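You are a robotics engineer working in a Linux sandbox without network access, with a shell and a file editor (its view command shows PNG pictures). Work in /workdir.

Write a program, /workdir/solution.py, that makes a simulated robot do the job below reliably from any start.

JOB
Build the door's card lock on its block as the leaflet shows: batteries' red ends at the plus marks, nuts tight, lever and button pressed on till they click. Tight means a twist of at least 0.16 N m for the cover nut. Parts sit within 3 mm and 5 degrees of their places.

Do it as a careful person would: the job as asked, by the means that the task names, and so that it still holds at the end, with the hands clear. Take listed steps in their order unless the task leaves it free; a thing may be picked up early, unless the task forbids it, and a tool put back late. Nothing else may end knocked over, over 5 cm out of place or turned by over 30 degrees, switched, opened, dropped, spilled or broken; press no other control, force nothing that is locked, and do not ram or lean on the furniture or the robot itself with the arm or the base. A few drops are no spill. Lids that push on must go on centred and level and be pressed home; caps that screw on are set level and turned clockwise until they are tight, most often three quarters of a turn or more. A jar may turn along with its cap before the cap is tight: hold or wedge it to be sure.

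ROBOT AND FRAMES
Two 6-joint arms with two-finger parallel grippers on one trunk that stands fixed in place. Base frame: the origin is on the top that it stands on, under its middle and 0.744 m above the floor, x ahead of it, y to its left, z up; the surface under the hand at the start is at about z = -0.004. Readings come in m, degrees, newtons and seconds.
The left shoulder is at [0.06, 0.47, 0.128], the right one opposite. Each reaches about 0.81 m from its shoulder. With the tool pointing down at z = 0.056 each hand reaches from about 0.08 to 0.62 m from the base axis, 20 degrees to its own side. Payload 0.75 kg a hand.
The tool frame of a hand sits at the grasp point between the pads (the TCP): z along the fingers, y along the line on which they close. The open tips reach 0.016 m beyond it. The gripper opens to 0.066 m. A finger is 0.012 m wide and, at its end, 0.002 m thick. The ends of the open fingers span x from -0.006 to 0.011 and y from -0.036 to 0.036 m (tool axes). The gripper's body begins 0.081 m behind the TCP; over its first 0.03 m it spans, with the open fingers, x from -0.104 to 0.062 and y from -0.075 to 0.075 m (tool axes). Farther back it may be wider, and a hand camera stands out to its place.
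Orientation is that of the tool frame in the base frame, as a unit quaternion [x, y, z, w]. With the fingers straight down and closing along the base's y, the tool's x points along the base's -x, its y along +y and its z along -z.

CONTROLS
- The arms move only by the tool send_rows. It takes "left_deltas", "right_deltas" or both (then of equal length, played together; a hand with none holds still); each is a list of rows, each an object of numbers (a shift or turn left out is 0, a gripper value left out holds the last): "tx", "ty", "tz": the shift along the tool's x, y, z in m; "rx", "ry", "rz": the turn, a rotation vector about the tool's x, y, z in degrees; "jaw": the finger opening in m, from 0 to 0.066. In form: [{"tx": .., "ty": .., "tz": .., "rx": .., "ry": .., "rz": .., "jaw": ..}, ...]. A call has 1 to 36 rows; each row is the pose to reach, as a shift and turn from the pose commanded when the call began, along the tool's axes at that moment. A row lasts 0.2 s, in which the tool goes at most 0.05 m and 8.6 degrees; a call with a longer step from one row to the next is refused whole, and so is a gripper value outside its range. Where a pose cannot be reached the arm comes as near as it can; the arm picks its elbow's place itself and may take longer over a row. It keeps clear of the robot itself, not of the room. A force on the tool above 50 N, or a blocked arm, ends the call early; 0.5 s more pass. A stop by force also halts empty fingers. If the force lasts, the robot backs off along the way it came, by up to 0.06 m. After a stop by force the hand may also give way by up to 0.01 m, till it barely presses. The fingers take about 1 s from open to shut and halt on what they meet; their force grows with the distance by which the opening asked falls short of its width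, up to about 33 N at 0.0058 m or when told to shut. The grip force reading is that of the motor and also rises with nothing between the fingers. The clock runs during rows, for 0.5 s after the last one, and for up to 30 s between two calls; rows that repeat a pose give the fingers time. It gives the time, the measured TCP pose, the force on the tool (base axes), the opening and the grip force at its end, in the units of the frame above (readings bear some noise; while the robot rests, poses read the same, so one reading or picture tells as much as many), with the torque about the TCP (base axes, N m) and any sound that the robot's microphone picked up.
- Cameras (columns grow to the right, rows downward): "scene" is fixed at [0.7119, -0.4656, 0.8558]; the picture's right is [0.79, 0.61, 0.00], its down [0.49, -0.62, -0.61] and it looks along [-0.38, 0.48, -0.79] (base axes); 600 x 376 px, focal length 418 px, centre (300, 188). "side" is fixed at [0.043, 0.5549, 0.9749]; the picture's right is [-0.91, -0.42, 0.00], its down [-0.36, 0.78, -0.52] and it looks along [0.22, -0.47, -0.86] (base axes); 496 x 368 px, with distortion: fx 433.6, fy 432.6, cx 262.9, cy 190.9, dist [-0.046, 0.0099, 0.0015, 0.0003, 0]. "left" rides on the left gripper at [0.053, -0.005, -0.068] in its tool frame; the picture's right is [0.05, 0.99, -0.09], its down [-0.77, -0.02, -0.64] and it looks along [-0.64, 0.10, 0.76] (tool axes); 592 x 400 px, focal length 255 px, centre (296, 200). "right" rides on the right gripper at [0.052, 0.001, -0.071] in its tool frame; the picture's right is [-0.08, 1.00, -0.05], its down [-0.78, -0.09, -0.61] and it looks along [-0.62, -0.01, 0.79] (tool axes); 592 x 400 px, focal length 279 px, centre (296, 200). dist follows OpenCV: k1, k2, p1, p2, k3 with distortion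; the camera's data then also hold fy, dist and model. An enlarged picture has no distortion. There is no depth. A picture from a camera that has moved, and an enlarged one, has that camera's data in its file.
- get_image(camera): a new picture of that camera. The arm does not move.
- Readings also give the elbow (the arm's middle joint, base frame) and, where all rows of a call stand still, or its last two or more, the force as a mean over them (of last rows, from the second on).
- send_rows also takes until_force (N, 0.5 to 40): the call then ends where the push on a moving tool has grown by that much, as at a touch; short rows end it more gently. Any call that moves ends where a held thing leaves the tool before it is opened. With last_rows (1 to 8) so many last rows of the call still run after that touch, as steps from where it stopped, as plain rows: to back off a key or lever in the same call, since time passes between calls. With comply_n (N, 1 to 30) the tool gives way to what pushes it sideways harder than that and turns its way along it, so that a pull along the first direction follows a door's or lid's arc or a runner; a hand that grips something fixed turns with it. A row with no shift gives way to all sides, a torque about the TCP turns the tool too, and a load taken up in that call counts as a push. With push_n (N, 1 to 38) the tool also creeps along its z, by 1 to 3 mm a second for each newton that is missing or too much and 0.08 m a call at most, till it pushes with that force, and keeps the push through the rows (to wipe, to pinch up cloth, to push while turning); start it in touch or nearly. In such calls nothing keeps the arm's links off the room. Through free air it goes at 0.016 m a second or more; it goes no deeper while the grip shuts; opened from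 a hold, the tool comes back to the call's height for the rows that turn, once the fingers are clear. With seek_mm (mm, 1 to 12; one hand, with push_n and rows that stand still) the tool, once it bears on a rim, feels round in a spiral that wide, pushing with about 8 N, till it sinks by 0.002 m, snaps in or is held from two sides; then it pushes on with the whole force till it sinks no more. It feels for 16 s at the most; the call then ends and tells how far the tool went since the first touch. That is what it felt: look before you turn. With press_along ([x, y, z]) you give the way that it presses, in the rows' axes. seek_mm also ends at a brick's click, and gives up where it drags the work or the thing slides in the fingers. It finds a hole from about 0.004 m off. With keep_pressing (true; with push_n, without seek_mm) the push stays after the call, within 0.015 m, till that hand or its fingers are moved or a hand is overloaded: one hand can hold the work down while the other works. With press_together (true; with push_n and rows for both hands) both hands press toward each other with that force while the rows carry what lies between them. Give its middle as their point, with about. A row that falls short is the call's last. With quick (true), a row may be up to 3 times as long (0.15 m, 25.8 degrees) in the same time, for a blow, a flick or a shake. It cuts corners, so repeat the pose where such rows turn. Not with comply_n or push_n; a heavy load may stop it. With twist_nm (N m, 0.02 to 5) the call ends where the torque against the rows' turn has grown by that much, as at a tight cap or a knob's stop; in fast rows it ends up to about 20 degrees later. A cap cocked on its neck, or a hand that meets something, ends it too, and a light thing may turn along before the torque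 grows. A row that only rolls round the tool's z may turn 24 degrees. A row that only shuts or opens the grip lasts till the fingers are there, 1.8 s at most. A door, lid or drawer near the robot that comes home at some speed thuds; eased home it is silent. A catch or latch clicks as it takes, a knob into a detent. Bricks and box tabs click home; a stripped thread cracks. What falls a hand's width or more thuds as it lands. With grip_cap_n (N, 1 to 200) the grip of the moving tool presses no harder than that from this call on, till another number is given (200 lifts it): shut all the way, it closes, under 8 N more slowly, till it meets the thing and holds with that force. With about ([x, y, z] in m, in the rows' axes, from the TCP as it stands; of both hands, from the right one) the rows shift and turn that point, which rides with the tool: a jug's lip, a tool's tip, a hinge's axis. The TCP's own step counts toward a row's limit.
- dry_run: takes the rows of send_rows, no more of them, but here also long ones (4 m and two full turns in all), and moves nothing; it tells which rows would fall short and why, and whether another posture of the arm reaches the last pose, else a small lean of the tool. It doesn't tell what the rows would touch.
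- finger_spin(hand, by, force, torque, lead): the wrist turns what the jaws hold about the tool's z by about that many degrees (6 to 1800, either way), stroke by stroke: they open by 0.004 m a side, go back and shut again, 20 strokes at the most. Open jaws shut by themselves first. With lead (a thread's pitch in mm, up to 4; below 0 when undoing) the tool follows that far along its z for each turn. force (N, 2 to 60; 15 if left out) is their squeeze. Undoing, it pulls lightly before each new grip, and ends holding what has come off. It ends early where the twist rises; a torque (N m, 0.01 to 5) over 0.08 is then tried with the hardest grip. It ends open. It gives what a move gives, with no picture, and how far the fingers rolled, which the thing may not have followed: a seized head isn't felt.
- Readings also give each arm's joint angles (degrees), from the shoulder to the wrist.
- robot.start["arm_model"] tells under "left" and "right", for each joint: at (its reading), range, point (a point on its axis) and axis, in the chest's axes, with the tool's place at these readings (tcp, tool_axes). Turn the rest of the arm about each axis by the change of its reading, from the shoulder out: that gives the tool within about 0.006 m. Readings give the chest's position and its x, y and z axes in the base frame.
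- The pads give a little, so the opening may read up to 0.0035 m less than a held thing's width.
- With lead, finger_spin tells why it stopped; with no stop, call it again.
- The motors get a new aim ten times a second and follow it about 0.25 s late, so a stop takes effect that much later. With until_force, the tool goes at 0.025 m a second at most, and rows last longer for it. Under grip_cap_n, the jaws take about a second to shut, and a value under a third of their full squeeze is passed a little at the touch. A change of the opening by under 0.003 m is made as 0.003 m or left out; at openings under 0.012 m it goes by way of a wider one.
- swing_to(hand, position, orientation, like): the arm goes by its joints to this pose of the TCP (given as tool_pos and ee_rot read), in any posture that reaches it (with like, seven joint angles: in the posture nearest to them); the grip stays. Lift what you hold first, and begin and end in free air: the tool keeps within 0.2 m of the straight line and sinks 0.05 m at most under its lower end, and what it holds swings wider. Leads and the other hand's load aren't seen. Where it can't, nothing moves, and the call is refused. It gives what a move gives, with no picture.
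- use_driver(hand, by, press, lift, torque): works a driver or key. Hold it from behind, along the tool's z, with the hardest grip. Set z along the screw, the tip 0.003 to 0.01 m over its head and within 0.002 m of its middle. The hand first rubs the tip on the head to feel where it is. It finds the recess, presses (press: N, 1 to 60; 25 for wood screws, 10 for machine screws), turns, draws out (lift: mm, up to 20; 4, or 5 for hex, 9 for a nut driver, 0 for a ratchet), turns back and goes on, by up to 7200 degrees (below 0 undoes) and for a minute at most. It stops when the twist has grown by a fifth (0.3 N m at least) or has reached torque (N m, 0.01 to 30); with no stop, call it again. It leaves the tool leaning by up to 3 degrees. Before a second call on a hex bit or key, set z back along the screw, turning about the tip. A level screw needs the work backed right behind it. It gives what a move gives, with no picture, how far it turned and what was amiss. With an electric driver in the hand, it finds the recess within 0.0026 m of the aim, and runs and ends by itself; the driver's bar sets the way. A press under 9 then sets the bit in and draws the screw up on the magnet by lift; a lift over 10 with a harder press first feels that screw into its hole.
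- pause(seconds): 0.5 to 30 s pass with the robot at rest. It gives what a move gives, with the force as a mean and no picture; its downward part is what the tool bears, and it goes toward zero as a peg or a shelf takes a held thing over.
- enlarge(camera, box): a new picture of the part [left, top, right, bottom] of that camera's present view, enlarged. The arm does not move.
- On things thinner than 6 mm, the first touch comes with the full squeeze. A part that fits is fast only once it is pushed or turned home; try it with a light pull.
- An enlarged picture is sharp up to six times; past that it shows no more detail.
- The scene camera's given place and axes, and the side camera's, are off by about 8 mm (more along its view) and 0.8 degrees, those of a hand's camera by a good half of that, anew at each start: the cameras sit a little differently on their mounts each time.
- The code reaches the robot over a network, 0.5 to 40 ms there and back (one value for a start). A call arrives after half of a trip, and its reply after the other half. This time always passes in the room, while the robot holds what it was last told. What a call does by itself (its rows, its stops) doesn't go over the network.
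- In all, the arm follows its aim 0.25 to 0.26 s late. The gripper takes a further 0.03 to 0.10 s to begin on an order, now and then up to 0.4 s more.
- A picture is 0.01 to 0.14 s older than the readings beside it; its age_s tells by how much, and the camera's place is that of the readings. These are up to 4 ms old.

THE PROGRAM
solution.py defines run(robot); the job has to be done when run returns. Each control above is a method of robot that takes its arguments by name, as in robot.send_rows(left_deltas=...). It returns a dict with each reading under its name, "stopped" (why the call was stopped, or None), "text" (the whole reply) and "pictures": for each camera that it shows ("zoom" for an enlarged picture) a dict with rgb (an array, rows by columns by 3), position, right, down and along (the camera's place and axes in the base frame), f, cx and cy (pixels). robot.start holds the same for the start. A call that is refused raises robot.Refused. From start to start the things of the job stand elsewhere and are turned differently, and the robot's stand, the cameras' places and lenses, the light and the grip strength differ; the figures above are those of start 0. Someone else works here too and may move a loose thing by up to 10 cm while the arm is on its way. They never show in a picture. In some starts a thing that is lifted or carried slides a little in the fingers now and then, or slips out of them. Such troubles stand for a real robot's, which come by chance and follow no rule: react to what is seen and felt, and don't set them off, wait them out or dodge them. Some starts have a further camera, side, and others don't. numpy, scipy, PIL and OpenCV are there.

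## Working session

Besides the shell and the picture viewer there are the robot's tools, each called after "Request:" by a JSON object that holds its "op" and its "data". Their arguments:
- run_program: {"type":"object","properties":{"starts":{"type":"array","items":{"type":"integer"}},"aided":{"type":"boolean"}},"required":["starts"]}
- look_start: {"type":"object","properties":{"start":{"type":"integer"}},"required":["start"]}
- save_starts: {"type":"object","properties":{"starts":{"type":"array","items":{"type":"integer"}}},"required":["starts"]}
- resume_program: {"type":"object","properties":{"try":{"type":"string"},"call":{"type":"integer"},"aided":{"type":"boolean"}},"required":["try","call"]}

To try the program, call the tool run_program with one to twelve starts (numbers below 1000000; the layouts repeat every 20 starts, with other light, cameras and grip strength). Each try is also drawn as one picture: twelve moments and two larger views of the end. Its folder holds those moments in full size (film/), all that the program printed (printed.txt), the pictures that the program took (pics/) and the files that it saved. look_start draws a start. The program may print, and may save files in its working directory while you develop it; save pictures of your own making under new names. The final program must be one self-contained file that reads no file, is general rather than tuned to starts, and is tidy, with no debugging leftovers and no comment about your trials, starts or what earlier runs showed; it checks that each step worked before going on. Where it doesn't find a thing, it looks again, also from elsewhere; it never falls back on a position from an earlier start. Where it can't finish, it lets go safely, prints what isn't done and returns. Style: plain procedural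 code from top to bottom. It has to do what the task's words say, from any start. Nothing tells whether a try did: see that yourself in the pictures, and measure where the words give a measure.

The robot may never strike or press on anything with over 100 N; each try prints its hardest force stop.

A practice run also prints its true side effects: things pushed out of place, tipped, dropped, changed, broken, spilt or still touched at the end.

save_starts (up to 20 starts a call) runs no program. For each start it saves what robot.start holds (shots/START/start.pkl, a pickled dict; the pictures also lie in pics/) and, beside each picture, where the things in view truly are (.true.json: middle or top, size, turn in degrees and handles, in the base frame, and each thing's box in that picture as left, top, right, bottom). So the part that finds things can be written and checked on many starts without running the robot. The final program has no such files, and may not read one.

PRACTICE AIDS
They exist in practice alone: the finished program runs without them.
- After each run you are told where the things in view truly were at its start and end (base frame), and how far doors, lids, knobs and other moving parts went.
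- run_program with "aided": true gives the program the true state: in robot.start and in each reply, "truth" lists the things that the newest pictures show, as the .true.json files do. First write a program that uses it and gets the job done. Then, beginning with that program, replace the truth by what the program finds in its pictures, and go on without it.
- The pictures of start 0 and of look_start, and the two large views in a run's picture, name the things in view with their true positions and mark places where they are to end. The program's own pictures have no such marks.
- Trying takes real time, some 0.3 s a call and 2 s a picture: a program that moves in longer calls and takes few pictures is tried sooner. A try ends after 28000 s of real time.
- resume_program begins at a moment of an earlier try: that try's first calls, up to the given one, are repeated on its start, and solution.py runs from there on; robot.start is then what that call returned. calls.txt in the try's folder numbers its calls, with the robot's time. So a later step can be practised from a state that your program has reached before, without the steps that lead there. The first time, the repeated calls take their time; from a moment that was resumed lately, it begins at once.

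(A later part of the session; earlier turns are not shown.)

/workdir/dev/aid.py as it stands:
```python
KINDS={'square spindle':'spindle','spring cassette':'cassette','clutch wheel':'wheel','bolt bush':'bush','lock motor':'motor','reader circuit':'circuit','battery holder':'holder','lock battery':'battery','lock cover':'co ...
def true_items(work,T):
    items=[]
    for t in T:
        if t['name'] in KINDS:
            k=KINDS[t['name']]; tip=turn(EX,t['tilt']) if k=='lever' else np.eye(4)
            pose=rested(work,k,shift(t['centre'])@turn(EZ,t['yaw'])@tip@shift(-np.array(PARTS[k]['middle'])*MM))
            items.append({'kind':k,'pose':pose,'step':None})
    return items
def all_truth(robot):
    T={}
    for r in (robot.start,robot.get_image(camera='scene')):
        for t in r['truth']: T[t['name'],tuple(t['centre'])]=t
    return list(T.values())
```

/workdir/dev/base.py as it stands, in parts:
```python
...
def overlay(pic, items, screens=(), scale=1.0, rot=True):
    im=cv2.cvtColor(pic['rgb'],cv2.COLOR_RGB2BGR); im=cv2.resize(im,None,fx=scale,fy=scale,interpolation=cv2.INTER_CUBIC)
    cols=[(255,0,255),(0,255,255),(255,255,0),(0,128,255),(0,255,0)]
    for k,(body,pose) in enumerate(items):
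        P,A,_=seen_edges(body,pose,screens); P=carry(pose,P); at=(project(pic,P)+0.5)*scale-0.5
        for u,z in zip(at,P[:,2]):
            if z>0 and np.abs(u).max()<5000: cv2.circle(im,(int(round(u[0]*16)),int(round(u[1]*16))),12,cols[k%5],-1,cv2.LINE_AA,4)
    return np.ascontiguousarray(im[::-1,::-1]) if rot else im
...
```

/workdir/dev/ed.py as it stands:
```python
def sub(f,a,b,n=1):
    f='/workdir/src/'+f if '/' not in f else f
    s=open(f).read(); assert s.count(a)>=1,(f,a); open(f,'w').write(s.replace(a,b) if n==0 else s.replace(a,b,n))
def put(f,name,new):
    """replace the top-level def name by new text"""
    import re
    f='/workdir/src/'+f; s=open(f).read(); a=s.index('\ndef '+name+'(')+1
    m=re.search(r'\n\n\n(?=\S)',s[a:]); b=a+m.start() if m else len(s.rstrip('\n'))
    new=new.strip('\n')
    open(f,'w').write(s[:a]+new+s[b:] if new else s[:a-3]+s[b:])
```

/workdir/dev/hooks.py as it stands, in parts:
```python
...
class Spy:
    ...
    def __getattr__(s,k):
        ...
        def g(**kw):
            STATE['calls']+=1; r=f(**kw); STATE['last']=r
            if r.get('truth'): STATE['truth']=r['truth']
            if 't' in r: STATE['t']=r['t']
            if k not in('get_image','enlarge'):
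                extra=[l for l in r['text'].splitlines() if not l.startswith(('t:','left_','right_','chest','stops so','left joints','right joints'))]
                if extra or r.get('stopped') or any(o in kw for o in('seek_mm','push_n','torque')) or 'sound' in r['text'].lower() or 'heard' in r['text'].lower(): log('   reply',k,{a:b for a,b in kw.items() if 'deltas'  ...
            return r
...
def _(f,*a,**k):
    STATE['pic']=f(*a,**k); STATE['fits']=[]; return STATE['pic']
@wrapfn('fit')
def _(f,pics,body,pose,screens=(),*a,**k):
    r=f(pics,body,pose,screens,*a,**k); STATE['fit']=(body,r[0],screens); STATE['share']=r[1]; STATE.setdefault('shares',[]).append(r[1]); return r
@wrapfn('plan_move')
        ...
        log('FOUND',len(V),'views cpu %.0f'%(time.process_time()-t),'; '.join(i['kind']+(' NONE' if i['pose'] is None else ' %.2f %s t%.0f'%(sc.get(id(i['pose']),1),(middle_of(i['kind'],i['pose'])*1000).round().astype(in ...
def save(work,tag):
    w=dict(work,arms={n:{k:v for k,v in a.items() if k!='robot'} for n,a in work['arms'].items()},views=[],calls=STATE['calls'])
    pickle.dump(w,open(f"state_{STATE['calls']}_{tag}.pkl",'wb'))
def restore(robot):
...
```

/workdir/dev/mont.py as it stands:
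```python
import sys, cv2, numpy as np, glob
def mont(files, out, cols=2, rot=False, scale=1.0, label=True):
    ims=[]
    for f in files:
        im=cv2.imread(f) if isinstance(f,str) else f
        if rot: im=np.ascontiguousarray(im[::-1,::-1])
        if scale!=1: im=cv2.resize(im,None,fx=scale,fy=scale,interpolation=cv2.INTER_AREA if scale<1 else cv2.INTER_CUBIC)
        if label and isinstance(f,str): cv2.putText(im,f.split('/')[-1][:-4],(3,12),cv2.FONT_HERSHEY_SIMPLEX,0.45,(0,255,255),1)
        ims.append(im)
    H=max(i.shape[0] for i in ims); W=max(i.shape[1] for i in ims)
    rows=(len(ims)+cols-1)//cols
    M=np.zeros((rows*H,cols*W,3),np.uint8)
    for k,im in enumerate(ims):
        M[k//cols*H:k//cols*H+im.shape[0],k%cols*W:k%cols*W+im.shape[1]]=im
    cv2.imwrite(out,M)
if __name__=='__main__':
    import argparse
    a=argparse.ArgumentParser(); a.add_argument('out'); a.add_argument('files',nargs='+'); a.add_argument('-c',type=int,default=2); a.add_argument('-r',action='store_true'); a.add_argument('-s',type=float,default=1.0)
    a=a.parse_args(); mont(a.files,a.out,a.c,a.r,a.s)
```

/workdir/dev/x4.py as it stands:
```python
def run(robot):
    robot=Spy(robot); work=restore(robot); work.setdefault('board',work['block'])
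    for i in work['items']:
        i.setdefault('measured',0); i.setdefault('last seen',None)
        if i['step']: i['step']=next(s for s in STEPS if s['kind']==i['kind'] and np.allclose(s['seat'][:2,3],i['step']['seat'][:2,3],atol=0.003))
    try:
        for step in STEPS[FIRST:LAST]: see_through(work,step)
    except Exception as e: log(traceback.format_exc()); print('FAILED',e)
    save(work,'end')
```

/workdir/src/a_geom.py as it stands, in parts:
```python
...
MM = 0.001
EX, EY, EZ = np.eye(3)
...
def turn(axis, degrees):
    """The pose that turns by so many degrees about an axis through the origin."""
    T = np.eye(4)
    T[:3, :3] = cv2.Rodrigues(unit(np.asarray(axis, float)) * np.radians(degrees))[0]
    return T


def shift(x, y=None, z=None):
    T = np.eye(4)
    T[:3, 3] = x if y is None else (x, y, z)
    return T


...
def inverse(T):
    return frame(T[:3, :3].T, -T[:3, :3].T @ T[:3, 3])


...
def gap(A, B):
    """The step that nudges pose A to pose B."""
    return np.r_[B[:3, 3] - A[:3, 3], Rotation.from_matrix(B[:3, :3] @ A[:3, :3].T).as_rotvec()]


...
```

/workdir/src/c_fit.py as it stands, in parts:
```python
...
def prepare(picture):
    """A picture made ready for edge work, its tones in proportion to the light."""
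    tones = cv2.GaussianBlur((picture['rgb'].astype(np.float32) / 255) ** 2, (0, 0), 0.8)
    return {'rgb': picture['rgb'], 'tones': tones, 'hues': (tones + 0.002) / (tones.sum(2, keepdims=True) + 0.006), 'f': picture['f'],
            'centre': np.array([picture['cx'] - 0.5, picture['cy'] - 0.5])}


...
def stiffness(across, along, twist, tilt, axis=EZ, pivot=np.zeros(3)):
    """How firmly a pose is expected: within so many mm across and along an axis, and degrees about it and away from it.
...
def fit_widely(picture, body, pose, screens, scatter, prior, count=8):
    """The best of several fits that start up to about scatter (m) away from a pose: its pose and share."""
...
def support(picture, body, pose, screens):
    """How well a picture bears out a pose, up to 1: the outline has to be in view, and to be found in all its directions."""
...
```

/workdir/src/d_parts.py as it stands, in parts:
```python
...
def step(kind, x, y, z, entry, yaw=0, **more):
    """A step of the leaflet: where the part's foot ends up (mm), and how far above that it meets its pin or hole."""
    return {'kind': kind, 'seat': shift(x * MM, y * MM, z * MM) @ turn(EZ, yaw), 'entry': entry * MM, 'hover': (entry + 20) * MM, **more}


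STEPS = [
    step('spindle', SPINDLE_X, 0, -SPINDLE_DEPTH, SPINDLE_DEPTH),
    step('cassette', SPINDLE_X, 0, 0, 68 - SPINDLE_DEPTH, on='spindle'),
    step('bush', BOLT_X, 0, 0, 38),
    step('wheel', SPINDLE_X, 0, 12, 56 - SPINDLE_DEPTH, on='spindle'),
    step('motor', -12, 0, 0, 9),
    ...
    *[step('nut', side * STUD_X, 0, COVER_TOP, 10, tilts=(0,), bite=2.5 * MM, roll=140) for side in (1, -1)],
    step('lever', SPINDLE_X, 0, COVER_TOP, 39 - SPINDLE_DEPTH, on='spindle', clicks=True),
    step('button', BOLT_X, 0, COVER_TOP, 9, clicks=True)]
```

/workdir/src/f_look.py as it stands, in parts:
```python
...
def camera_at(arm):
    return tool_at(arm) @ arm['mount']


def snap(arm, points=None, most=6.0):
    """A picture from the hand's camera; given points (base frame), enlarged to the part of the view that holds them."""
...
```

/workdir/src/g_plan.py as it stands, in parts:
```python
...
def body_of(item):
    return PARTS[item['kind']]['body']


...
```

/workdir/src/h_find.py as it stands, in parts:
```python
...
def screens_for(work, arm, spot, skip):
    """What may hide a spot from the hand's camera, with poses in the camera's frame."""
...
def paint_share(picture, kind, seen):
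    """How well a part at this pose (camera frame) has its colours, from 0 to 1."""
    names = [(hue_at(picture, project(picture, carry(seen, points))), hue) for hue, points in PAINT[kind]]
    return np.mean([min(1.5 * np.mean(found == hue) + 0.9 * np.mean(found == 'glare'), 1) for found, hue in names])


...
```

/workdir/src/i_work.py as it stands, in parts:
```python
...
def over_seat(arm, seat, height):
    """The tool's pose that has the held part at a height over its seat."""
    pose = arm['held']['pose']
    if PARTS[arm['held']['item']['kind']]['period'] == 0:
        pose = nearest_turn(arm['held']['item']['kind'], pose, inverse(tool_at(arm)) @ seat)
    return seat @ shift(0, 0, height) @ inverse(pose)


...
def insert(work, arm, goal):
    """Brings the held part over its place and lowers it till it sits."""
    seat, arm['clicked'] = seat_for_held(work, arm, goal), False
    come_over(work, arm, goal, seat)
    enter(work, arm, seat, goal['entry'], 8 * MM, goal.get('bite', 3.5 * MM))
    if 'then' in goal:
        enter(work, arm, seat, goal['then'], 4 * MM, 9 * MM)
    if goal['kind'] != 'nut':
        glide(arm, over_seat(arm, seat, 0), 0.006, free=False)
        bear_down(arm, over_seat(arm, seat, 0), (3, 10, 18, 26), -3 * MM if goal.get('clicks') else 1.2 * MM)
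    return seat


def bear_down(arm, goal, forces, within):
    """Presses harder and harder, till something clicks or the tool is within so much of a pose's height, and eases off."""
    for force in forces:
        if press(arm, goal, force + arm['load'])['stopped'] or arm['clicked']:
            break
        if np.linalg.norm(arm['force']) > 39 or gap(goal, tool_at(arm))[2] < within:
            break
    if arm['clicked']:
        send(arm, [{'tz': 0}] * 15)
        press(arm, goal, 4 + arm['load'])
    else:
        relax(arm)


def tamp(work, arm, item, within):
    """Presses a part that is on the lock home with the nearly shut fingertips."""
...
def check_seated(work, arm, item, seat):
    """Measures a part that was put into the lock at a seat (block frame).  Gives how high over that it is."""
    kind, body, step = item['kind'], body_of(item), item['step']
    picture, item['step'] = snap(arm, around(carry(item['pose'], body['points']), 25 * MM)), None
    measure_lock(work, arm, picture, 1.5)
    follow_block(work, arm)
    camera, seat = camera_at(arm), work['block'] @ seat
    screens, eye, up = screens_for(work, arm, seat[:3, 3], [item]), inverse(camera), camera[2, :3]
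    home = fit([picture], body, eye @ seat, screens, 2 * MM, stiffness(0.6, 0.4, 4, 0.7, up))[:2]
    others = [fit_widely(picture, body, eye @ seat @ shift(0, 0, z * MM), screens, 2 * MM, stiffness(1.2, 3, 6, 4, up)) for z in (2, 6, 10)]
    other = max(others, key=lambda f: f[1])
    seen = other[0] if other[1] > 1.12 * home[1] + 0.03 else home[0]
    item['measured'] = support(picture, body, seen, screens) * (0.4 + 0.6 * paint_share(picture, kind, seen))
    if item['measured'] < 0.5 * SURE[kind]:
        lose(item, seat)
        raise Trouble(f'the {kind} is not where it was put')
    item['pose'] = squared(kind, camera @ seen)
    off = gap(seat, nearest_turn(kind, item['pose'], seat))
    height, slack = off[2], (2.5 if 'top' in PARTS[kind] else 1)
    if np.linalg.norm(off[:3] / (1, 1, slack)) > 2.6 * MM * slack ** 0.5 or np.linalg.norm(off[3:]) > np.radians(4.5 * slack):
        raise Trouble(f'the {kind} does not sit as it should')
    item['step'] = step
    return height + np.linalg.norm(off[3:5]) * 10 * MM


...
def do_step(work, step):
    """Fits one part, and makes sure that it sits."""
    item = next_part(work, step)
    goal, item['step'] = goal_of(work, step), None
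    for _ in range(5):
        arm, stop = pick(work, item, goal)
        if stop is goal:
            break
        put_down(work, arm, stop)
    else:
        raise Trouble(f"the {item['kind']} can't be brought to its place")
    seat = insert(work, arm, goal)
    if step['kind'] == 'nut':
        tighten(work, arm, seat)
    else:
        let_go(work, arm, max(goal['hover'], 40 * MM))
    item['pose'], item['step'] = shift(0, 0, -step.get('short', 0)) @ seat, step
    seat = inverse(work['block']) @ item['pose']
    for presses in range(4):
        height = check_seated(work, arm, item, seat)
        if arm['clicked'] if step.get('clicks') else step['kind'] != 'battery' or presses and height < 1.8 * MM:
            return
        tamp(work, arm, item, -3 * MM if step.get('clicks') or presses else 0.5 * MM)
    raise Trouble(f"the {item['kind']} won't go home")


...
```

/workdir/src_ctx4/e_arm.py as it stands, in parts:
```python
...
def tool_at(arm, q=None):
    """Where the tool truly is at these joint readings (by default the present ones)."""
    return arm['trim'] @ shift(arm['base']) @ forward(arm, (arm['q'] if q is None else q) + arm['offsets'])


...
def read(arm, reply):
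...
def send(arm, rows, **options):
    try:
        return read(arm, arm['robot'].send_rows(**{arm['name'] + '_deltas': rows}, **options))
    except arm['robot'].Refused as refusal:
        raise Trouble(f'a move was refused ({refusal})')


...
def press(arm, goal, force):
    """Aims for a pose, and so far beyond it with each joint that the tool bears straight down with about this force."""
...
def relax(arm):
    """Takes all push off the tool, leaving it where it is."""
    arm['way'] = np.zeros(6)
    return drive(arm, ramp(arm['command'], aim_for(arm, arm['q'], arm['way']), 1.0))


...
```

```bash
cd /workdir && ls runs/030_start2 | head -80; cat runs/030_start2/log.txt | cut -c1-200 | head -70; du -sh runs; df -h /workdir | tail -1
```

```text
calls.txt
film
film.png
log.txt
o0630_m_lever.jpg
o0632_m_lever.jpg
o0637_h_lever.jpg
o0639_h_lever.jpg
o0641_h_lever.jpg
o0651_c.jpg
o0651_c_lever.jpg
pics
printed.txt
solution.py
state_627_13.pkl
state_651_13.pkl
state_704_end.pkl
v0655_pan.jpg
v0658_pan.jpg
v0661_pan.jpg
v0664_pan.jpg
v0667_pan.jpg
v0670_pan.jpg
v0673_pan.jpg
v0676_pan.jpg
v0679_pan.jpg
v0683_pan.jpg
v0686_pan.jpg
v0689_pan.jpg
v0692_pan.jpg
v0695_pan.jpg
v0698_pan.jpg
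v0701_pan.jpg
v0704_pan.jpg
views_704.pkl
[627 0s] STEP 13 lever cpu 1
[627 0s] plan lever left w 22.0 tilt -16 direct q [ 65.  23. 102.   2.  87.   3.] cpu 0.1
[629 1147s]   travel left err [-0.3  -0.3  -0.26 -0.   -0.02 -0.01] q [65. 18. 99.  2. 94.  4.] took 1147
[630 1147s]  measure lever True share 0.46 moved [-0.71 -2.25  0.79  0.34  0.19 -0.62] tilt 16.4 rest 0.6
[631 1149s]   glide err [ 0.57  0.31 -0.02  0.02 -0.08 -0.  ] F [ 1.4 -2.6  2.8] z 66.4
[632 1149s]  measure lever True share 0.52 moved [ 0.04 -0.16 -0.11  0.01  0.01  0.01] tilt 16.4 rest 0.5
[633 1152s]   glide err [ 0.08  0.67 -0.09  0.03 -0.14 -0.02] F [ 0.4 -1.9  3. ] z 39.6
[635 1155s]   feel  err [ 0.05  0.38 -0.91  0.04  0.13 -0.16] F [-0.1  0.7 -4.7] z 50.1
[636 1157s]   glide err [-0.26  0.63 -1.22  0.28 -0.08  0.28] F [ 0.4 -0.5 -6.5] z 84.9
[637 1157s]  held share 0.49/0.60 open 21.1 moved [-0.33  0.11  1.98  0.05 -2.12 -0.1 ]
[638 1163s]   travel left err [ 0.92  0.11  2.61 -0.19 -0.32 -0.09] q [  63.   40.   45.  -18.   87. -114.] took 7
[639 1163s]  held share 0.49/0.50 open 21.1 moved [-0.09  0.01  0.42 -0.01 -0.11 -0.14]
[639 1163s]  lock share 0.41/0.41 trim [-1.41  0.44 -1.31  0.24  0.12 -0.15]
[640 1166s]   glide err [-0.    0.09 -0.29  0.15  0.07  0.16] F [ 1.1 -3.   3.5] z 143.4
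[641 1166s]  held share 0.50/0.51 open 21.1 moved [-0.12 -0.    0.23 -0.06 -0.16  0.  ]
[641 1166s]  lock share 0.42/0.00 trim [ 0.1  -0.27  0.22 -0.02 -0.01 -0.02]
[642 1168s]   glide err [-0.87  0.03 -0.17  0.04  0.09 -0.19] F [  8.9 -17.9   2.1] z 140.6
[643 1170s]   glide err [-0.57  0.04  2.02 -0.14 -0.09 -0.09] F [  7.2 -12.6   0.8] z 140.4
[644 1172s]   feel  err [ 0.85  0.3  -2.89  0.31 -0.02 -0.07] F [-0.7 -0.7  2.1] z 126.0
[645 1174s]   feel  err [ 0.22 -1.33  4.31 -0.1  -0.14  0.04] F [  7.1 -13.9   1.8] z 121.2
[646 1176s]   PRESS 4.5 err [-0.22  0.06 -3.38  0.28  0.11  0.19] F [-5.3  9.   4.2]
[647 1177s]   relax moved [ 0.21 -0.32  1.6  -0.2  -0.   -0.06] F [ 0.4 -2.2 -0.2]
[649 1180s]   feel  err [-0.53 -0.59  1.71 -0.08  0.17  0.09] F [-2.   3.4 -4.6] z 131.0
[650 1182s]   glide err [-0.98 -0.22 -2.07 -0.1   0.27 -0.1 ] F [-8.3 14.7 -4.4] z 154.9
[651 1182s]  lock share 0.33/0.33 trim [-0.1   0.27  0.06  0.03  0.01 -0.06]
[651 1182s] SEATED lever share 0.09/0.24 score 0.15 off [0. 0. 0. 0. 0. 0.] at [-55.02   0.01  29.01   0.06  -0.     0.42] False
[651 1182s] TROUBLE the lever is not where it was put ['do_step', 'check_seated']
[651 1182s] STEP 13 lever cpu 5
[652 1190s]   travel left err [ 0.06  0.29  0.3   0.15 -0.07 -0.02] q [ 12. -24. 117.  -1.  87.  -9.] took 8
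[653 1196s]   travel right err [-1.18  0.15  0.65 -0.11  0.15  0.31] q [70. 31. 44. -6. 99. 69.] took 5
[656 1199s]   travel right err [ 0.66  1.52 -0.4   0.05 -0.26  0.02] q [47.  6. 82.  4. 78. -2.] took 4
[659 1203s]   travel right err [ 0.74  0.02 -0.05 -0.12 -0.09 -0.03] q [68. -8. 97.  4. 87. -6.] took 4
[662 1207s]   travel right err [-1.33  0.43  0.46  0.29 -0.2   0.09] q [35.  4. 82.  7. 97. 37.] took 4
[665 1211s]   travel right err [ 0.59 -1.51 -0.52 -0.12 -0.09 -0.2 ] q [ 40.  -4.  92.  13. 101.  43.] took 4
[668 1215s]   travel right err [ 1.25  0.51  0.52  0.02  0.28 -0.01] q [32. 11. 74.  0. 88. 33.] took 4
[671 1219s]   travel right err [-1.17 -0.52 -0.31 -0.14  0.   -0.12] q [ 42.  -6.  99.  23. 105.  46.] took 3
[674 1222s]   travel right err [ 1.24  0.26 -0.29  0.38 -0.4  -0.22] q [ 11. -18. 105.  -1.  98. -38.] took 4
[677 1226s]   travel right err [-1.26  0.38 -0.08 -0.14  0.32  0.41] q [ 3.  4. 83.  3. 91.  4.] took 4
[680 1229s]   travel right err [ 0.18 -0.13 -0.35 -0.31 -0.15 -0.11] q [ 12. -24. 117.   1.  85.  -3.] took 3
[681 1233s]   travel left err [ 0.6  -1.21  0.15  0.14  0.08 -0.14] q [ 46.   6.  83.  -1.  76. -15.] took 4
[684 1238s]   travel left err [ 0.21  0.75 -1.69  0.52 -0.03 -0.25] q [ 67.  -8.  98.  -1.  85. -19.] took 5
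[687 1242s]   travel left err [ 0.13  0.82  0.16 -0.03  0.18  0.1 ] q [35.  3. 83.  1. 97. 24.] took 4
[690 1244s]   travel left err [ 0.89  0.4  -0.35 -0.09 -0.45  0.46] q [ 40.  -5.  93.   6. 101.  30.] took 2
[693 1248s]   travel left err [-1.34 -0.27 -0.28 -0.05  0.12 -0.01] q [32.  9. 77. -6. 86. 21.] took 4
[696 1252s]   travel left err [ 1.06 -1.1   0.5   0.15  0.04  0.17] q [ 42.  -6. 100.  16. 106.  33.] took 3
[699 1255s]   travel left err [-1.01 -1.36  0.11 -0.37 -0.16 -0.06] q [ 10. -18. 106.  -4.  95. -51.] took 3
[702 1259s]   travel left err [-0.44  1.19  0.02  0.19  0.13 -0.14] q [ 2.  3. 84. -2. 89. -9.] took 4
[704 1259s] FOUND 17 views cpu 12 lever NONE
[704 1259s] TROUBLE no lever was found ['do_step', 'next_part']
[704 1259s] Traceback (most recent call last):
  File "solution.py", line 2028, in run
    for step in STEPS[FIRST:LAST]: see_through(work,step)
                                   ~~~~~~~~~~~^^^^^^^^^^^
  File "solution.py", line 1875, in see_through
    return do_step(work, step)
  File "solution.py", line 1929, in <lambda>
    f=globals()[name]; globals()[name]=lambda *a,**k: w(f,*a,**k)
                                                      ~^^^^^^^^^^
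  File "solution.py", line 1976, in _
    try: return f(work,step)
                ~^^^^^^^^^^^
  File "solution.py", line 1775, in do_step
    item = next_part(work, step)
  File "solution.py", line 1769, in next_part
    raise Trouble(f"no {step['kind']} was found")
<run_path>.Trouble: no lever was found

572M	runs
/dev/vda        252G  2.4G   79G   3% /
```

```bash
cd /workdir && cut -c1-200 runs/028_start2/log.txt | head -60; grep -n "STEP 13" -A45 runs/027_start2/log.txt | cut -c1-180 | tail -32
```

```text
[('square spindle', [0.397, 0.001, 0.064], 0, [0.03, 0.098]), ('lock cover', [0.402, -0.053, 0.069], 0, [0.048, 0.09]), ('lock lever', [0.357, -0.003, 0.096], 2, [0.075, 0.117])]
wait [0.3692, -0.0031, 0.1179] [-1.0, -1.0, 11.1] 0.0211 []
push [0.3693, -0.0031, 0.1178] [-2.0, 3.4, 12.9] 0.0211 []
[('square spindle', [0.397, 0.001, 0.064], 0, [0.03, 0.098]), ('lock cover', [0.402, -0.053, 0.069], 0, [0.048, 0.09]), ('lock lever', [0.357, -0.003, 0.096], 2, [0.077, 0.116])]
push [0.3697, -0.003, 0.118] [-0.9, -1.9, 19.3] 0.0211 []
[('square spindle', [0.397, 0.001, 0.064], 0, [0.03, 0.098]), ('lock cover', [0.402, -0.053, 0.069], 0, [0.048, 0.09]), ('lock lever', [0.357, -0.003, 0.097], 0, [0.078, 0.115])]
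back [0.3698, -0.003, 0.118] [-2.5, 4.5, 9.4] 0.0211 []
[('square spindle', [0.397, 0.001, 0.064], 0, [0.03, 0.098]), ('lock cover', [0.402, -0.053, 0.069], 0, [0.048, 0.09]), ('lock lever', [0.357, -0.003, 0.097], 0, [0.079, 0.115])]
open [0.3696, -0.0031, 0.118] [1.5, -2.4, 0.6] 0.0301 []
[('square spindle', [0.397, 0.001, 0.064], 0, [0.03, 0.098]), ('lock cover', [0.402, -0.053, 0.069], 0, [0.048, 0.09]), ('lock lever', [0.357, -0.003, 0.097], 0, [0.079, 0.115])]
wait [0.3696, -0.0031, 0.118] [1.5, -2.6, 1.7] 0.0301 []
up [0.352, -0.0017, 0.1515] [-3.1, 5.2, -4.8] 0.0301 []
[('square spindle', [0.397, 0.001, 0.064], 0, [0.03, 0.098]), ('lock cover', [0.402, -0.053, 0.069], 0, [0.048, 0.09]), ('lock lever', [0.357, -0.003, 0.097], 0, [0.079, 0.115])]
151-[641 1166s]  held share 0.48 open 21.1 moved [ 0.1   0.02 -0.3   0.13  0.06  0.2 ]
152-[641 1166s]  lock share 0.43 trim [ 0.09 -0.13 -0.04 -0.   -0.   -0.05]
153-[642 1168s]   glide err [ 0.09  0.    1.34 -0.05 -0.07 -0.03] F [  8.  -17.3   2.8] z 138.7
154-[643 1169s]   glide err [-0.22  0.14  0.34  0.03 -0.02 -0.08] F [  8.7 -17.    2.5] z 135.3
155-[644 1171s]   feel  err [ 0.05 -0.39  1.94 -0.17 -0.05  0.09] F [  8.1 -14.5   1.8] z 127.5
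156-[645 1173s]   feel  err [-0.08  0.31  3.05 -0.22  0.03  0.28] F [  6.5 -14.5   1.5] z 116.6
157-[646 1175s]    reply send_rows {} None heard: snap
158-[646 1175s]   PRESS 4.5 err [-0.18  0.14  1.34 -0.07 -0.14  0.01] F [ 3.5 -7.4 15.1]
159-[647 1176s]   relax moved [ 0.1  0.1  0.1 -0.  -0.  -0. ] F [-3.   5.5 -3.3]
160-[648 1178s]    reply send_rows {'grip_cap_n': 200} None heard: pop
161-[649 1180s]   feel  err [-1.77  1.92 -5.57  0.72  0.51  0.03] F [-0.5  0.2 -4.9] z 123.3
162-[650 1182s]   glide err [-2.13  1.7  -4.76  0.47  0.61  0.15] F [-5.7 13.6 -4. ] z 144.6
163-[652 1185s]   glide err [-0.08  1.36  1.06  0.25  0.07  0.17] F [-9.5 16.5 -4.8] z 145.7
164-[653 1186s]   glide err [ 0.7   0.49 -2.34  0.06  0.05 -0.03] F [-6.9 11.  -2.4] z 142.3
165-[654 1188s]   glide err [ 0.01 -0.12 -1.04  0.22  0.12 -0.38] F [-6.8 13.2 -4. ] z 143.6
166-[655 1190s]   feel  err [ 1.26 -1.14  4.33 -0.17 -0.23 -0.2 ] F [ 10.2 -18.2   4.1] z 135.0
167-[656 1192s]   PRESS 10 err [ 9.46  4.   -4.28 -0.08 -0.38  0.91] F [-0.5  5.9  8.6]
168-[657 1194s]   PRESS 20 err [ 9.86  3.5  -5.19  0.35 -0.42  0.39] F [-1.5  9.3 18.6]
169-[658 1196s]   PRESS 28 err [10.86  4.42 -6.91  0.55 -0.63  0.54] F [ 3.8 -0.2 31.4]
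170-[659 1197s]    reply send_rows {} stopped in row 5 (left hand): the force on the tool passed its limit at 50 N (the readings are from after the stop); the commanded pose is now
171-[659 1197s]   PRESS 35 err [11.76  4.73 -8.13  0.61 -0.81  0.67] F [0.7 1.1 0.8]
172-[660 1198s]   relax moved [ 0.1   0.19  0.8   0.02  0.   -0.07] F [  6.6 -11.6   0.6]
173-[661 1200s]   feel  err [ 0.99  1.1   1.65 -0.06 -0.15 -0.07] F [ 0.1 -0.4 -4.5] z 142.3
174-[661 1200s] Traceback (most recent call last):
175-  File "solution.py", line 1619, in run
176-    try: do_step(work,step)
177-         ~~~~~~~^^^^^^^^^^^
178-  File "solution.py", line 1449, in do_step
179-    tamp(work, arm, carry(item['pose'], (0, 0, step['top'])), 0.5 * MM if step['kind'] == 'battery' else -np.inf)
180-    ~~~~^^^^^^^^^^^^^^^^^^^^^^^^^^^^^^^^^^^^^^^^^^^^^^^^^^^^^^^^^^^^^^^^^^^^^^^^^^^^^^^^^^^^^^^^^^^^^^^^^^^^^^^^^
181-  File "solution.py", line 1357, in tamp
182-    glide(arm, shift(0, 0, 35 * MM) @ goal)
```

```bash
cd /workdir && rm -f v/a.png && python3 dev/mont.py v/a.png runs/030_start2/o0641_h_lever.jpg runs/030_start2/o0651_c_lever.jpg -c 2 -s 1.3; ls runs/030_start2/pics | head -20
```

```text
687_zoom.json
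687_zoom.png
690_zoom.json
690_zoom.png
692_zoom.json
692_zoom.png
697_zoom.json
697_zoom.png
699_zoom.json
699_zoom.png
701_zoom.json
701_zoom.png
711_zoom.json
711_zoom.png
715_zoom.json
715_zoom.png
716_zoom.json
716_zoom.png
718_zoom.json
718_zoom.png
```

View /workdir/v/a.png

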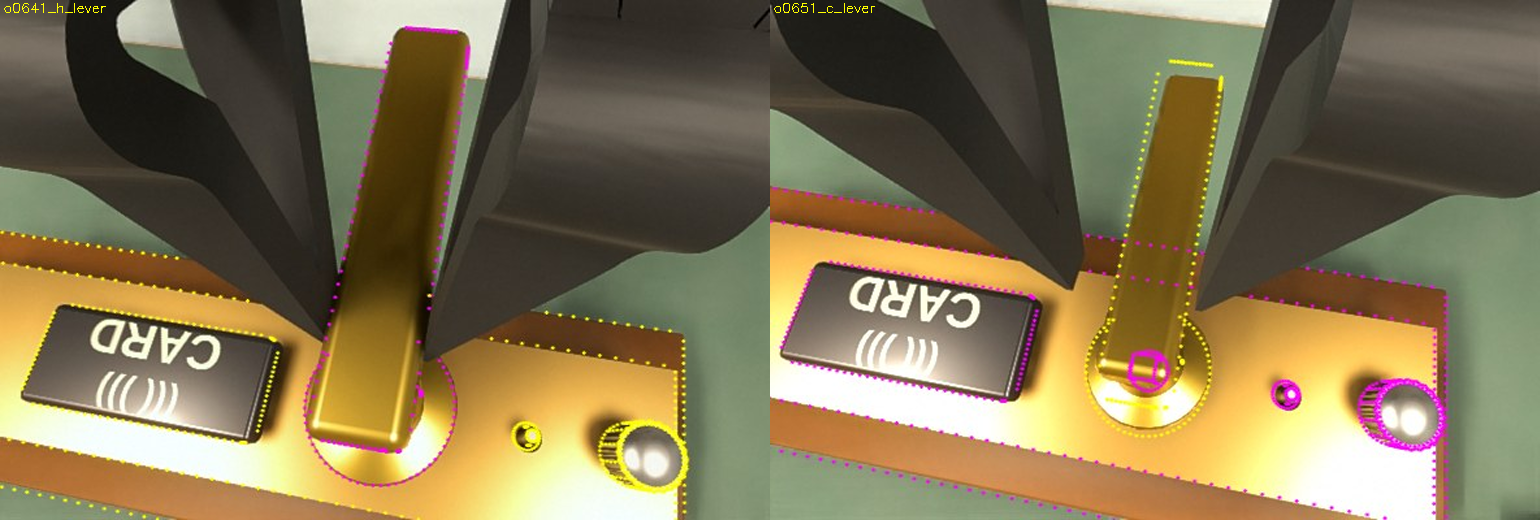

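```bash
cd /workdir && cat dev/base.py | head -30; cat dev/sv.py; sed -n '640,660p' runs/030_start2/calls.txt | cut -c1-150; grep -n "STEP 13" -A12 runs/027_start2/log.txt | cut -c1-180
```

```text
import sys, pickle, json, glob, time
sys.path.insert(0,'/workdir/dev')
for _f in sorted(glob.glob('/workdir/src/[a-y]_*.py')): exec(compile(open(_f).read(),_f,'exec'))
from mont import mont
np.set_printoptions(precision=2,suppress=True,linewidth=200)
def campose(p): 
    R=np.stack([p['right'],p['down'],p['along']],1); u,_,v=np.linalg.svd(R); return frame(u@v,p['position'])
def overlay(pic, items, screens=(), scale=1.0, rot=True):
    im=cv2.cvtColor(pic['rgb'],cv2.COLOR_RGB2BGR); im=cv2.resize(im,None,fx=scale,fy=scale,interpolation=cv2.INTER_CUBIC)
    cols=[(255,0,255),(0,255,255),(255,255,0),(0,128,255),(0,255,0)]
    for k,(body,pose) in enumerate(items):
        P,A,_=seen_edges(body,pose,screens); P=carry(pose,P); at=(project(pic,P)+0.5)*scale-0.5
        for u,z in zip(at,P[:,2]):
            if z>0 and np.abs(u).max()<5000: cv2.circle(im,(int(round(u[0]*16)),int(round(u[1]*16))),12,cols[k%5],-1,cv2.LINE_AA,4)
    return np.ascontiguousarray(im[::-1,::-1]) if rot else im
def rectify(pic,pose,x0,x1,y0,y1,z,res):
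    xs=np.arange(x0,x1,res); ys=np.arange(y1,y0,-res); X,Y=np.meshgrid(xs,ys)
    P=carry(pose,np.stack([X,Y,0*X+z],-1)*MM); 
    u=project(pic,P).astype(np.float32)
    return cv2.remap(cv2.cvtColor(pic['rgb'],cv2.COLOR_RGB2BGR),u[...,0],u[...,1],cv2.INTER_CUBIC)
def grid(im,x0,x1,y0,y1,res,step):
    im=im.copy()
    for x in np.arange(np.ceil(x0/step)*step,x1,step):
        u=int(round((x-x0)/res)); im[:,u:u+1]=(im[:,u:u+1]*0.6+np.array([255,0,0])*0.4).astype(np.uint8); cv2.putText(im,f'{x:g}',(u+1,10),0,0.33,(0,0,255),1)
    for y in np.arange(np.ceil(y0/step)*step,y1,step):
        v=int(round((y1-y)/res)); im[v:v+1]=(im[v:v+1]*0.6+np.array([255,0,0])*0.4).astype(np.uint8); cv2.putText(im,f'{y:g}',(0,v-1),0,0.33,(0,0,255),1)
    return im
def calibrate(make, P, free, views, rounds=(1.0,0.6,0.35,0.25,0.2), verbose=True):
    """views: list of [pictures, pose, screens]"""
    P=dict(P)
exec(open('/workdir/dev/base.py').read()); exec(open('/workdir/dev/aid.py').read())
def load_views(d):
    work=load_state(glob.glob(d+'/state_*_s.pkl')[0]); V,T=pickle.load(open(d+'/views.pkl','rb'))
    for v in V:
        rgb=np.array(Image.open(d+'/'+v['file']).convert('RGB'))
        if v['tag']=='pan' and 'side_by_side' in globals(): rgb=side_by_side(rgb[:,:592],rgb[:,592:])
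        v['pic']=prepare(dict(rgb=rgb,f=v['f'],cx=v['centre'][0]+.5,cy=v['centre'][1]+.5))
        v['a']=dict(work['arms'][v['arm']],q=v['q'],trim=np.eye(4)); v['camera']=camera_at(v['a'])
    work.setdefault('board',work['block'])
    return work,V,T
DIRS=[d for d in sorted(glob.glob('/workdir/data/0*')) if glob.glob(d+'/views.pkl')]
def chroma(pic):
    t=pic['tones']+0.002; return dict(pic,tones=(t/t.sum(2,keepdims=True)).astype(np.float32))
640 1166.1 s send_rows
641 1166.2 s enlarge
642 1168.2 s send_rows
643 1169.5 s send_rows
644 1172.2 s send_rows
645 1174.2 s send_rows
646 1176.3 s send_rows
647 1177.2 s send_rows
648 1178.4 s send_rows
649 1180.3 s send_rows
650 1182.4 s send_rows
651 1182.4 s enlarge
652 1190.3 s send_rows
653 1195.7 s send_rows
654 1195.7 s enlarge
655 1195.7 s enlarge
656 1199.2 s send_rows
657 1199.2 s enlarge
658 1199.3 s enlarge
659 1203.1 s send_rows
660 1203.1 s enlarge
137:[627 1138s] STEP 13 lever
138-[627 1138s] plan lever left w 20.0 tilt -16 direct q [ 64.  24. 101.   2.  87.   3.] cpu 0.0
139-[629 1147s]   travel left err [-0.05 -0.73  0.06  0.18 -0.36  0.12] q [65. 19. 98.  1. 95.  4.] took 9
140-[630 1147s]  measure lever True share 0.44 moved [-1.26 -2.09 -0.18  1.42 -1.21  1.46] tilt 16.7 rest -1.2
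141-[631 1149s]   glide err [ 0.19  0.75 -0.02 -0.15  0.14 -0.15] F [ 0.4 -1.9  3.4] z 64.9
142-[632 1149s]  measure lever True share 0.52 moved [ 0.14 -1.01  1.04 -3.28 -1.88 -1.74] tilt 12.9 rest 2.0
143-[633 1152s]   glide err [ 0.15  0.39 -1.2   0.19  0.22 -0.32] F [ 1.3 -2.4  2.4] z 39.3
144-[635 1156s]   feel  err [-0.11  0.62 -1.4   0.08  0.07 -0.04] F [-0.8  1.2 -6.4] z 49.3
145-[636 1158s]   glide err [-0.4   1.07 -1.71  0.21 -0.19  0.37] F [-0.3  0.3 -5.3] z 83.6
146-[637 1158s]  held share 0.50 open 21.1 moved [ 0.42 -0.21 -0.04  0.25  0.07  0.62]
147-[638 1164s]   travel left err [ 1.92 -1.42  4.02 -0.44 -0.33 -0.2 ] q [  62.   40.   43.  -16.   89. -114.] took 7
148-[639 1164s]  held share 0.48 open 21.1 moved [ 0.48 -0.08 -0.47  0.38  0.64  0.24]
149-[639 1164s]  lock share 0.40 trim [-1.68  0.1  -0.05  0.08 -0.01 -0.17]
```

```bash
cd /workdir && cat dev/aid.py; python3 - <<'E'
import sys; sys.path.insert(0,'dev')
from ed import *
sub('/workdir/dev/hooks.py',"""    STATE['pic']=f(*a,**k); STATE['fits']=[]; return STATE['pic']""",
"""    STATE['pic']=f(*a,**k); STATE['fits']=[]
    if 'work' in STATE:
        with open('snaps.pkl','ab') as o: pickle.dump(dict(call=STATE['calls'],npic=STATE['npic'],arm=a[0]['name'],f=STATE['pic']['f'],centre=STATE['pic']['centre'],work=bare(STATE['work'])),o)
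    return STATE['pic']""")
sub('/workdir/dev/hooks.py',"""            if 't' in r: STATE['t']=r['t']""","""            if 't' in r: STATE['t']=r['t']
            if k in('get_image','enlarge'): STATE['npic']=STATE.get('npic',0)+1""")
sub('/workdir/dev/hooks.py',"""def save(work,tag):
    w=dict(work,arms={n:{k:v for k,v in a.items() if k!='robot'} for n,a in work['arms'].items()},views=[],calls=STATE['calls'])
    pickle.dump(w,""","""def bare(work): return dict(work,arms={n:{k:v for k,v in a.items() if k!='robot'} for n,a in work['arms'].items()},views=[],calls=STATE['calls'])
def save(work,tag):
    STATE['work']=work
    pickle.dump(bare(work),""")
open('/workdir/dev/rp.py','w').write('''exec(open('/workdir/dev/base.py').read())
from PIL import Image
def snaps(d):
    out={}
    with open(d+'/snaps.pkl','rb') as f:
        while True:
            try: s=pickle.load(f); out[s['call']]=s
            except EOFError: return out
def relink(work):
    for i in work['items']:
        if i['step']: i['step']=next(s for s in STEPS if s['kind']==i['kind'] and np.allclose(s['seat'][:2,3],i['step']['seat'][:2,3],atol=0.003))
    return work
def load_snap(d,call,S=None):
    """work, arm, picture; snap() is replaced so that it gives that picture"""
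    import copy
    s=copy.deepcopy((S or snaps(d))[call]); files=sorted(glob.glob(d+'/pics/*.png'),key=lambda f:int(f.split('/')[-1].split('_')[0]))
    files=[f for f in files if not f.split('/')[-1].startswith('000_')]
    pic=prepare(dict(rgb=np.array(Image.open(files[s['npic']-1]).convert('RGB')),f=s['f'],cx=s['centre'][0]+.5,cy=s['centre'][1]+.5))
    globals()['snap']=lambda *a,**k: pic
    return relink(s['work']),s['work']['arms'][s['arm']],pic
def mmdeg(g): return np.r_[g[:3]*1000,np.degrees(g[3:])]
''')
E
cat > /tmp/a.py <<'E'
exec(open('/workdir/dev/rp.py').read())
d='runs/030_start2'
work=relink(pickle.load(open(d+'/state_651_13.pkl','rb'))); arm=work['arms']['left']
J=json.load(open(d+'/pics/711_zoom.json')); print(J)
pic=prepare(dict(rgb=np.array(Image.open(d+'/pics/711_zoom.png').convert('RGB')),f=J['f'],cx=J['cx'],cy=J['cy']))
item=[i for i in work['items'] if i['kind']=='lever'][0]
seat=work['block']@STEPS[13]['seat']; camera=camera_at(arm); eye=inverse(camera); up=camera[2,:3]
screens=screens_for(work,arm,seat[:3,3],[item]); ims=[]
for by in ('hues','tones'):
  body=dict(body_of(item),by=by)
  for l in (0,4,8):
    p,s=fit_widely(pic,body,eye@seat@turn(EX,l),screens,2*MM,stiffness(1.2,2,6,4,up))
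    print(by,l,s,support(pic,body,p,screens),paint_share(pic,'lever',p),mmdeg(gap(np.eye(4),inverse(seat)@camera@p)))
  ims.append(overlay(pic,[(body,p)],screens))
mont(ims,'v/a.png',2)
E
rm -f v/a.png; python3 /tmp/a.py
```

```text
KINDS={'square spindle':'spindle','spring cassette':'cassette','clutch wheel':'wheel','bolt bush':'bush','lock motor':'motor','reader circuit':'circuit','battery holder':'holder','lock battery':'battery','lock cover':'cover','cover nut':'nut','bolt button':'button','lock lever':'lever'}
def true_items(work,T):
    items=[]
    for t in T:
        if t['name'] in KINDS:
            k=KINDS[t['name']]; tip=turn(EX,t['tilt']) if k=='lever' else np.eye(4)
            pose=rested(work,k,shift(t['centre'])@turn(EZ,t['yaw'])@tip@shift(-np.array(PARTS[k]['middle'])*MM))
            items.append({'kind':k,'pose':pose,'step':None})
    return items
def all_truth(robot):
    T={}
    for r in (robot.start,robot.get_image(camera='scene')):
        for t in r['truth']: T[t['name'],tuple(t['centre'])]=t
    return list(T.values())
{'position': [0.4022, 0.0049, 0.2431], 'right': [0.2311, -0.9719, 0.0451], 'down': [-0.9402, -0.2112, 0.2672], 'along': [-0.2502, -0.1042, -0.9626], 'f': 358.4, 'cx': 287.4, 'cy': 204.0, 'age_s': 0.072}
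hues 0 0.24338917730713316 0.14886282008829319 1.0 [ 0.13  0.11 -0.86  5.63  0.13 -0.09]
hues 4 0.39529326239680757 0.3452705351416658 1.0 [ 0.32 -1.9  -1.35  7.36  0.88 -0.35]
hues 8 0.385755203102544 0.33743813063881833 1.0 [ 0.3  -1.88 -1.09  7.56  0.98 -0.36]
tones 0 0.33009900454461955 0.22240590797728108 1.0 [-0.07  0.24 -0.45  5.43  0.77 -0.47]
tones 4 0.49479714918429973 0.42731752155512026 1.0 [-0.53 -1.6   0.11  7.78  2.59 -0.5 ]
tones 8 0.48680799623811843 0.42079182563189005 1.0 [-0.38 -1.36  1.33  8.48  2.16 -0.49]
```

View /workdir/v/a.png

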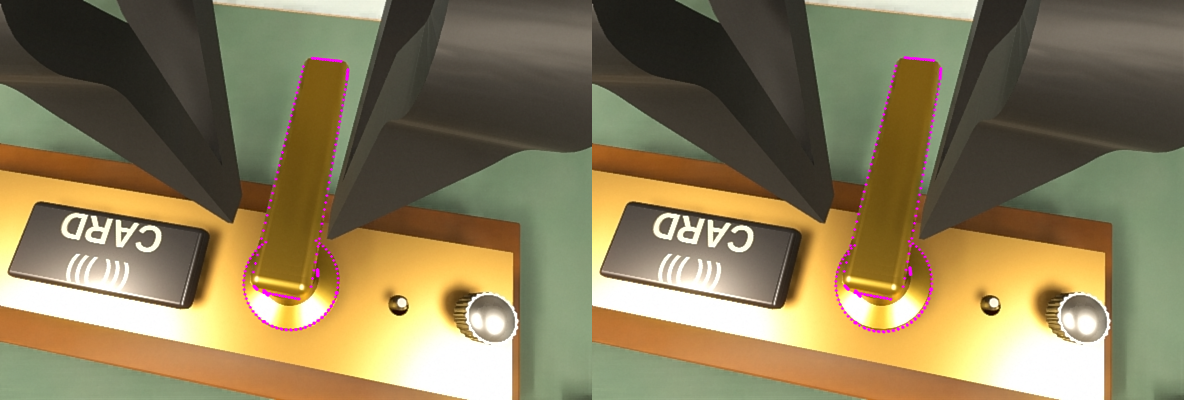

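```bash
cd /workdir && python3 - <<'E'
import sys; sys.path.insert(0,'dev')
from ed import *
sub('i_work.py',"bear_down(arm, over_seat(arm, seat, 0), (3, 10, 18, 26), -3 * MM if goal.get('clicks') else 1.2 * MM)","bear_down(arm, over_seat(arm, seat, 0), (3, 10, 18, 26), -10 * MM if goal.get('clicks') else 1.2 * MM)")
put('i_work.py','bear_down','''
def bear_down(arm, goal, forces, within):
    """Presses harder and harder, till something clicks or the tool is within so much of a pose's height, and eases off."""
    def push(force):
        return press(arm, shift(0, 0, min(gap(goal, tool_at(arm))[2], 0)) @ goal, force + arm['load'])['stopped']

    for force in forces:
        if push(force) or arm['clicked'] or np.linalg.norm(arm['force']) > 39 or gap(goal, tool_at(arm))[2] < within:
            break
    if arm['clicked']:
        send(arm, [{'tz': 0}] * 15)
        push(4)
    else:
        relax(arm)
''')
sub('i_work.py',"""    others = [fit_widely(picture, body, eye @ seat @ shift(0, 0, z * MM), screens, 2 * MM, stiffness(1.2, 3, 6, 4, up)) for z in (2, 6, 10)]
    other = max(others, key=lambda f: f[1])
""","""    amiss = [shift(0, 0, z * MM) for z in (2, 6, 10)] + [turn(EX, by) for by in step.get('droops', ())]
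    other = max((fit_widely(picture, body, eye @ seat @ off, screens, 2 * MM, stiffness(1.2, 3, 6, 4, up)) for off in amiss), key=lambda f: f[1])
""")
sub('i_work.py',"tamp(work, arm, item, -3 * MM if step.get('clicks') or presses else 0.5 * MM)","tamp(work, arm, item, -5 * MM if step.get('clicks') or presses else 0.5 * MM)")
sub('d_parts.py',"on='spindle', clicks=True)","on='spindle', clicks=True, droops=(4, 8))")
E
python3 dev/build.py dev/hooks.py dev/x4.py runs/027_start2/state_627_13.pkl FIRST=13 LAST=15 ATTEMPTS=1
```

```text
2044 lines
```

Request:
{"op": "resume_program", "data": {"try": "027_start2", "call": 627}}

```text
start 2: the program ran to its end; ended at 1256 s after 62 calls; force stops 0; side effects: none; picture: runs/031_start2/film.png
truly, at the start (base frame, m): square spindle middle [0.431, 0.189, 0.038], turned -87.0 degrees; spring cassette middle [0.281, 0.296, 0.01], turned -85.0 degrees; clutch wheel middle [0.314, 0.163, 0.01], turned 20.0 degrees; bolt bush middle [0.364, 0.32, 0.01], turned -162.0 degrees; lock motor middle [0.291, 0.226, 0.014], turned -49.0 degrees; reader circuit middle [0.475, 0.291, 0.012], turned -127.0 degrees; battery holder middle [0.458, -0.395, 0.011], turned -132.0 degrees; lock battery middle [0.224, -0.371, 0.011], turned -169.0 degrees; lock battery middle [0.37, -0.332, 0.011], turned 3.0 degrees; lock battery middle [0.259, -0.241, 0.011], turned 20.0 degrees; lock cover middle [0.255, -0.065, 0.025], turned 94.0 degrees; cover nut middle [0.288, -0.302, 0.012], turned 133.0 degrees; cover nut middle [0.342, -0.408, 0.012], turned -128.0 degrees; bolt button middle [0.373, -0.39, 0.015], turned 91.0 degrees; lock lever middle [0.19, 0.175, 0.016], turned 31.0 degrees; lock block middle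 [0.4, -0.054, 0.046], turned -86.0 degrees
truly, at the end (base frame, m): bolt bush middle [0.393, 0.048, 0.056], turned -168.0 degrees; lock cover middle [0.402, -0.053, 0.069], turned -86.0 degrees; cover nut middle [0.411, -0.189, 0.087], turned 18.0 degrees; cover nut middle [0.39, 0.082, 0.087], turned 7.0 degrees; bolt button middle [0.393, 0.048, 0.091], turned 64.0 degrees; lock lever middle [0.357, -0.002, 0.097], turned -85.0 degrees; lock block middle [0.401, -0.054, 0.046], turned -86.0 degrees; door lock work board middle [0.341, -0.058, 0.009], turned -86.0 degrees; card lock leaflet middle [0.614, -0.037, 0.125], turned -86.0 degrees
```

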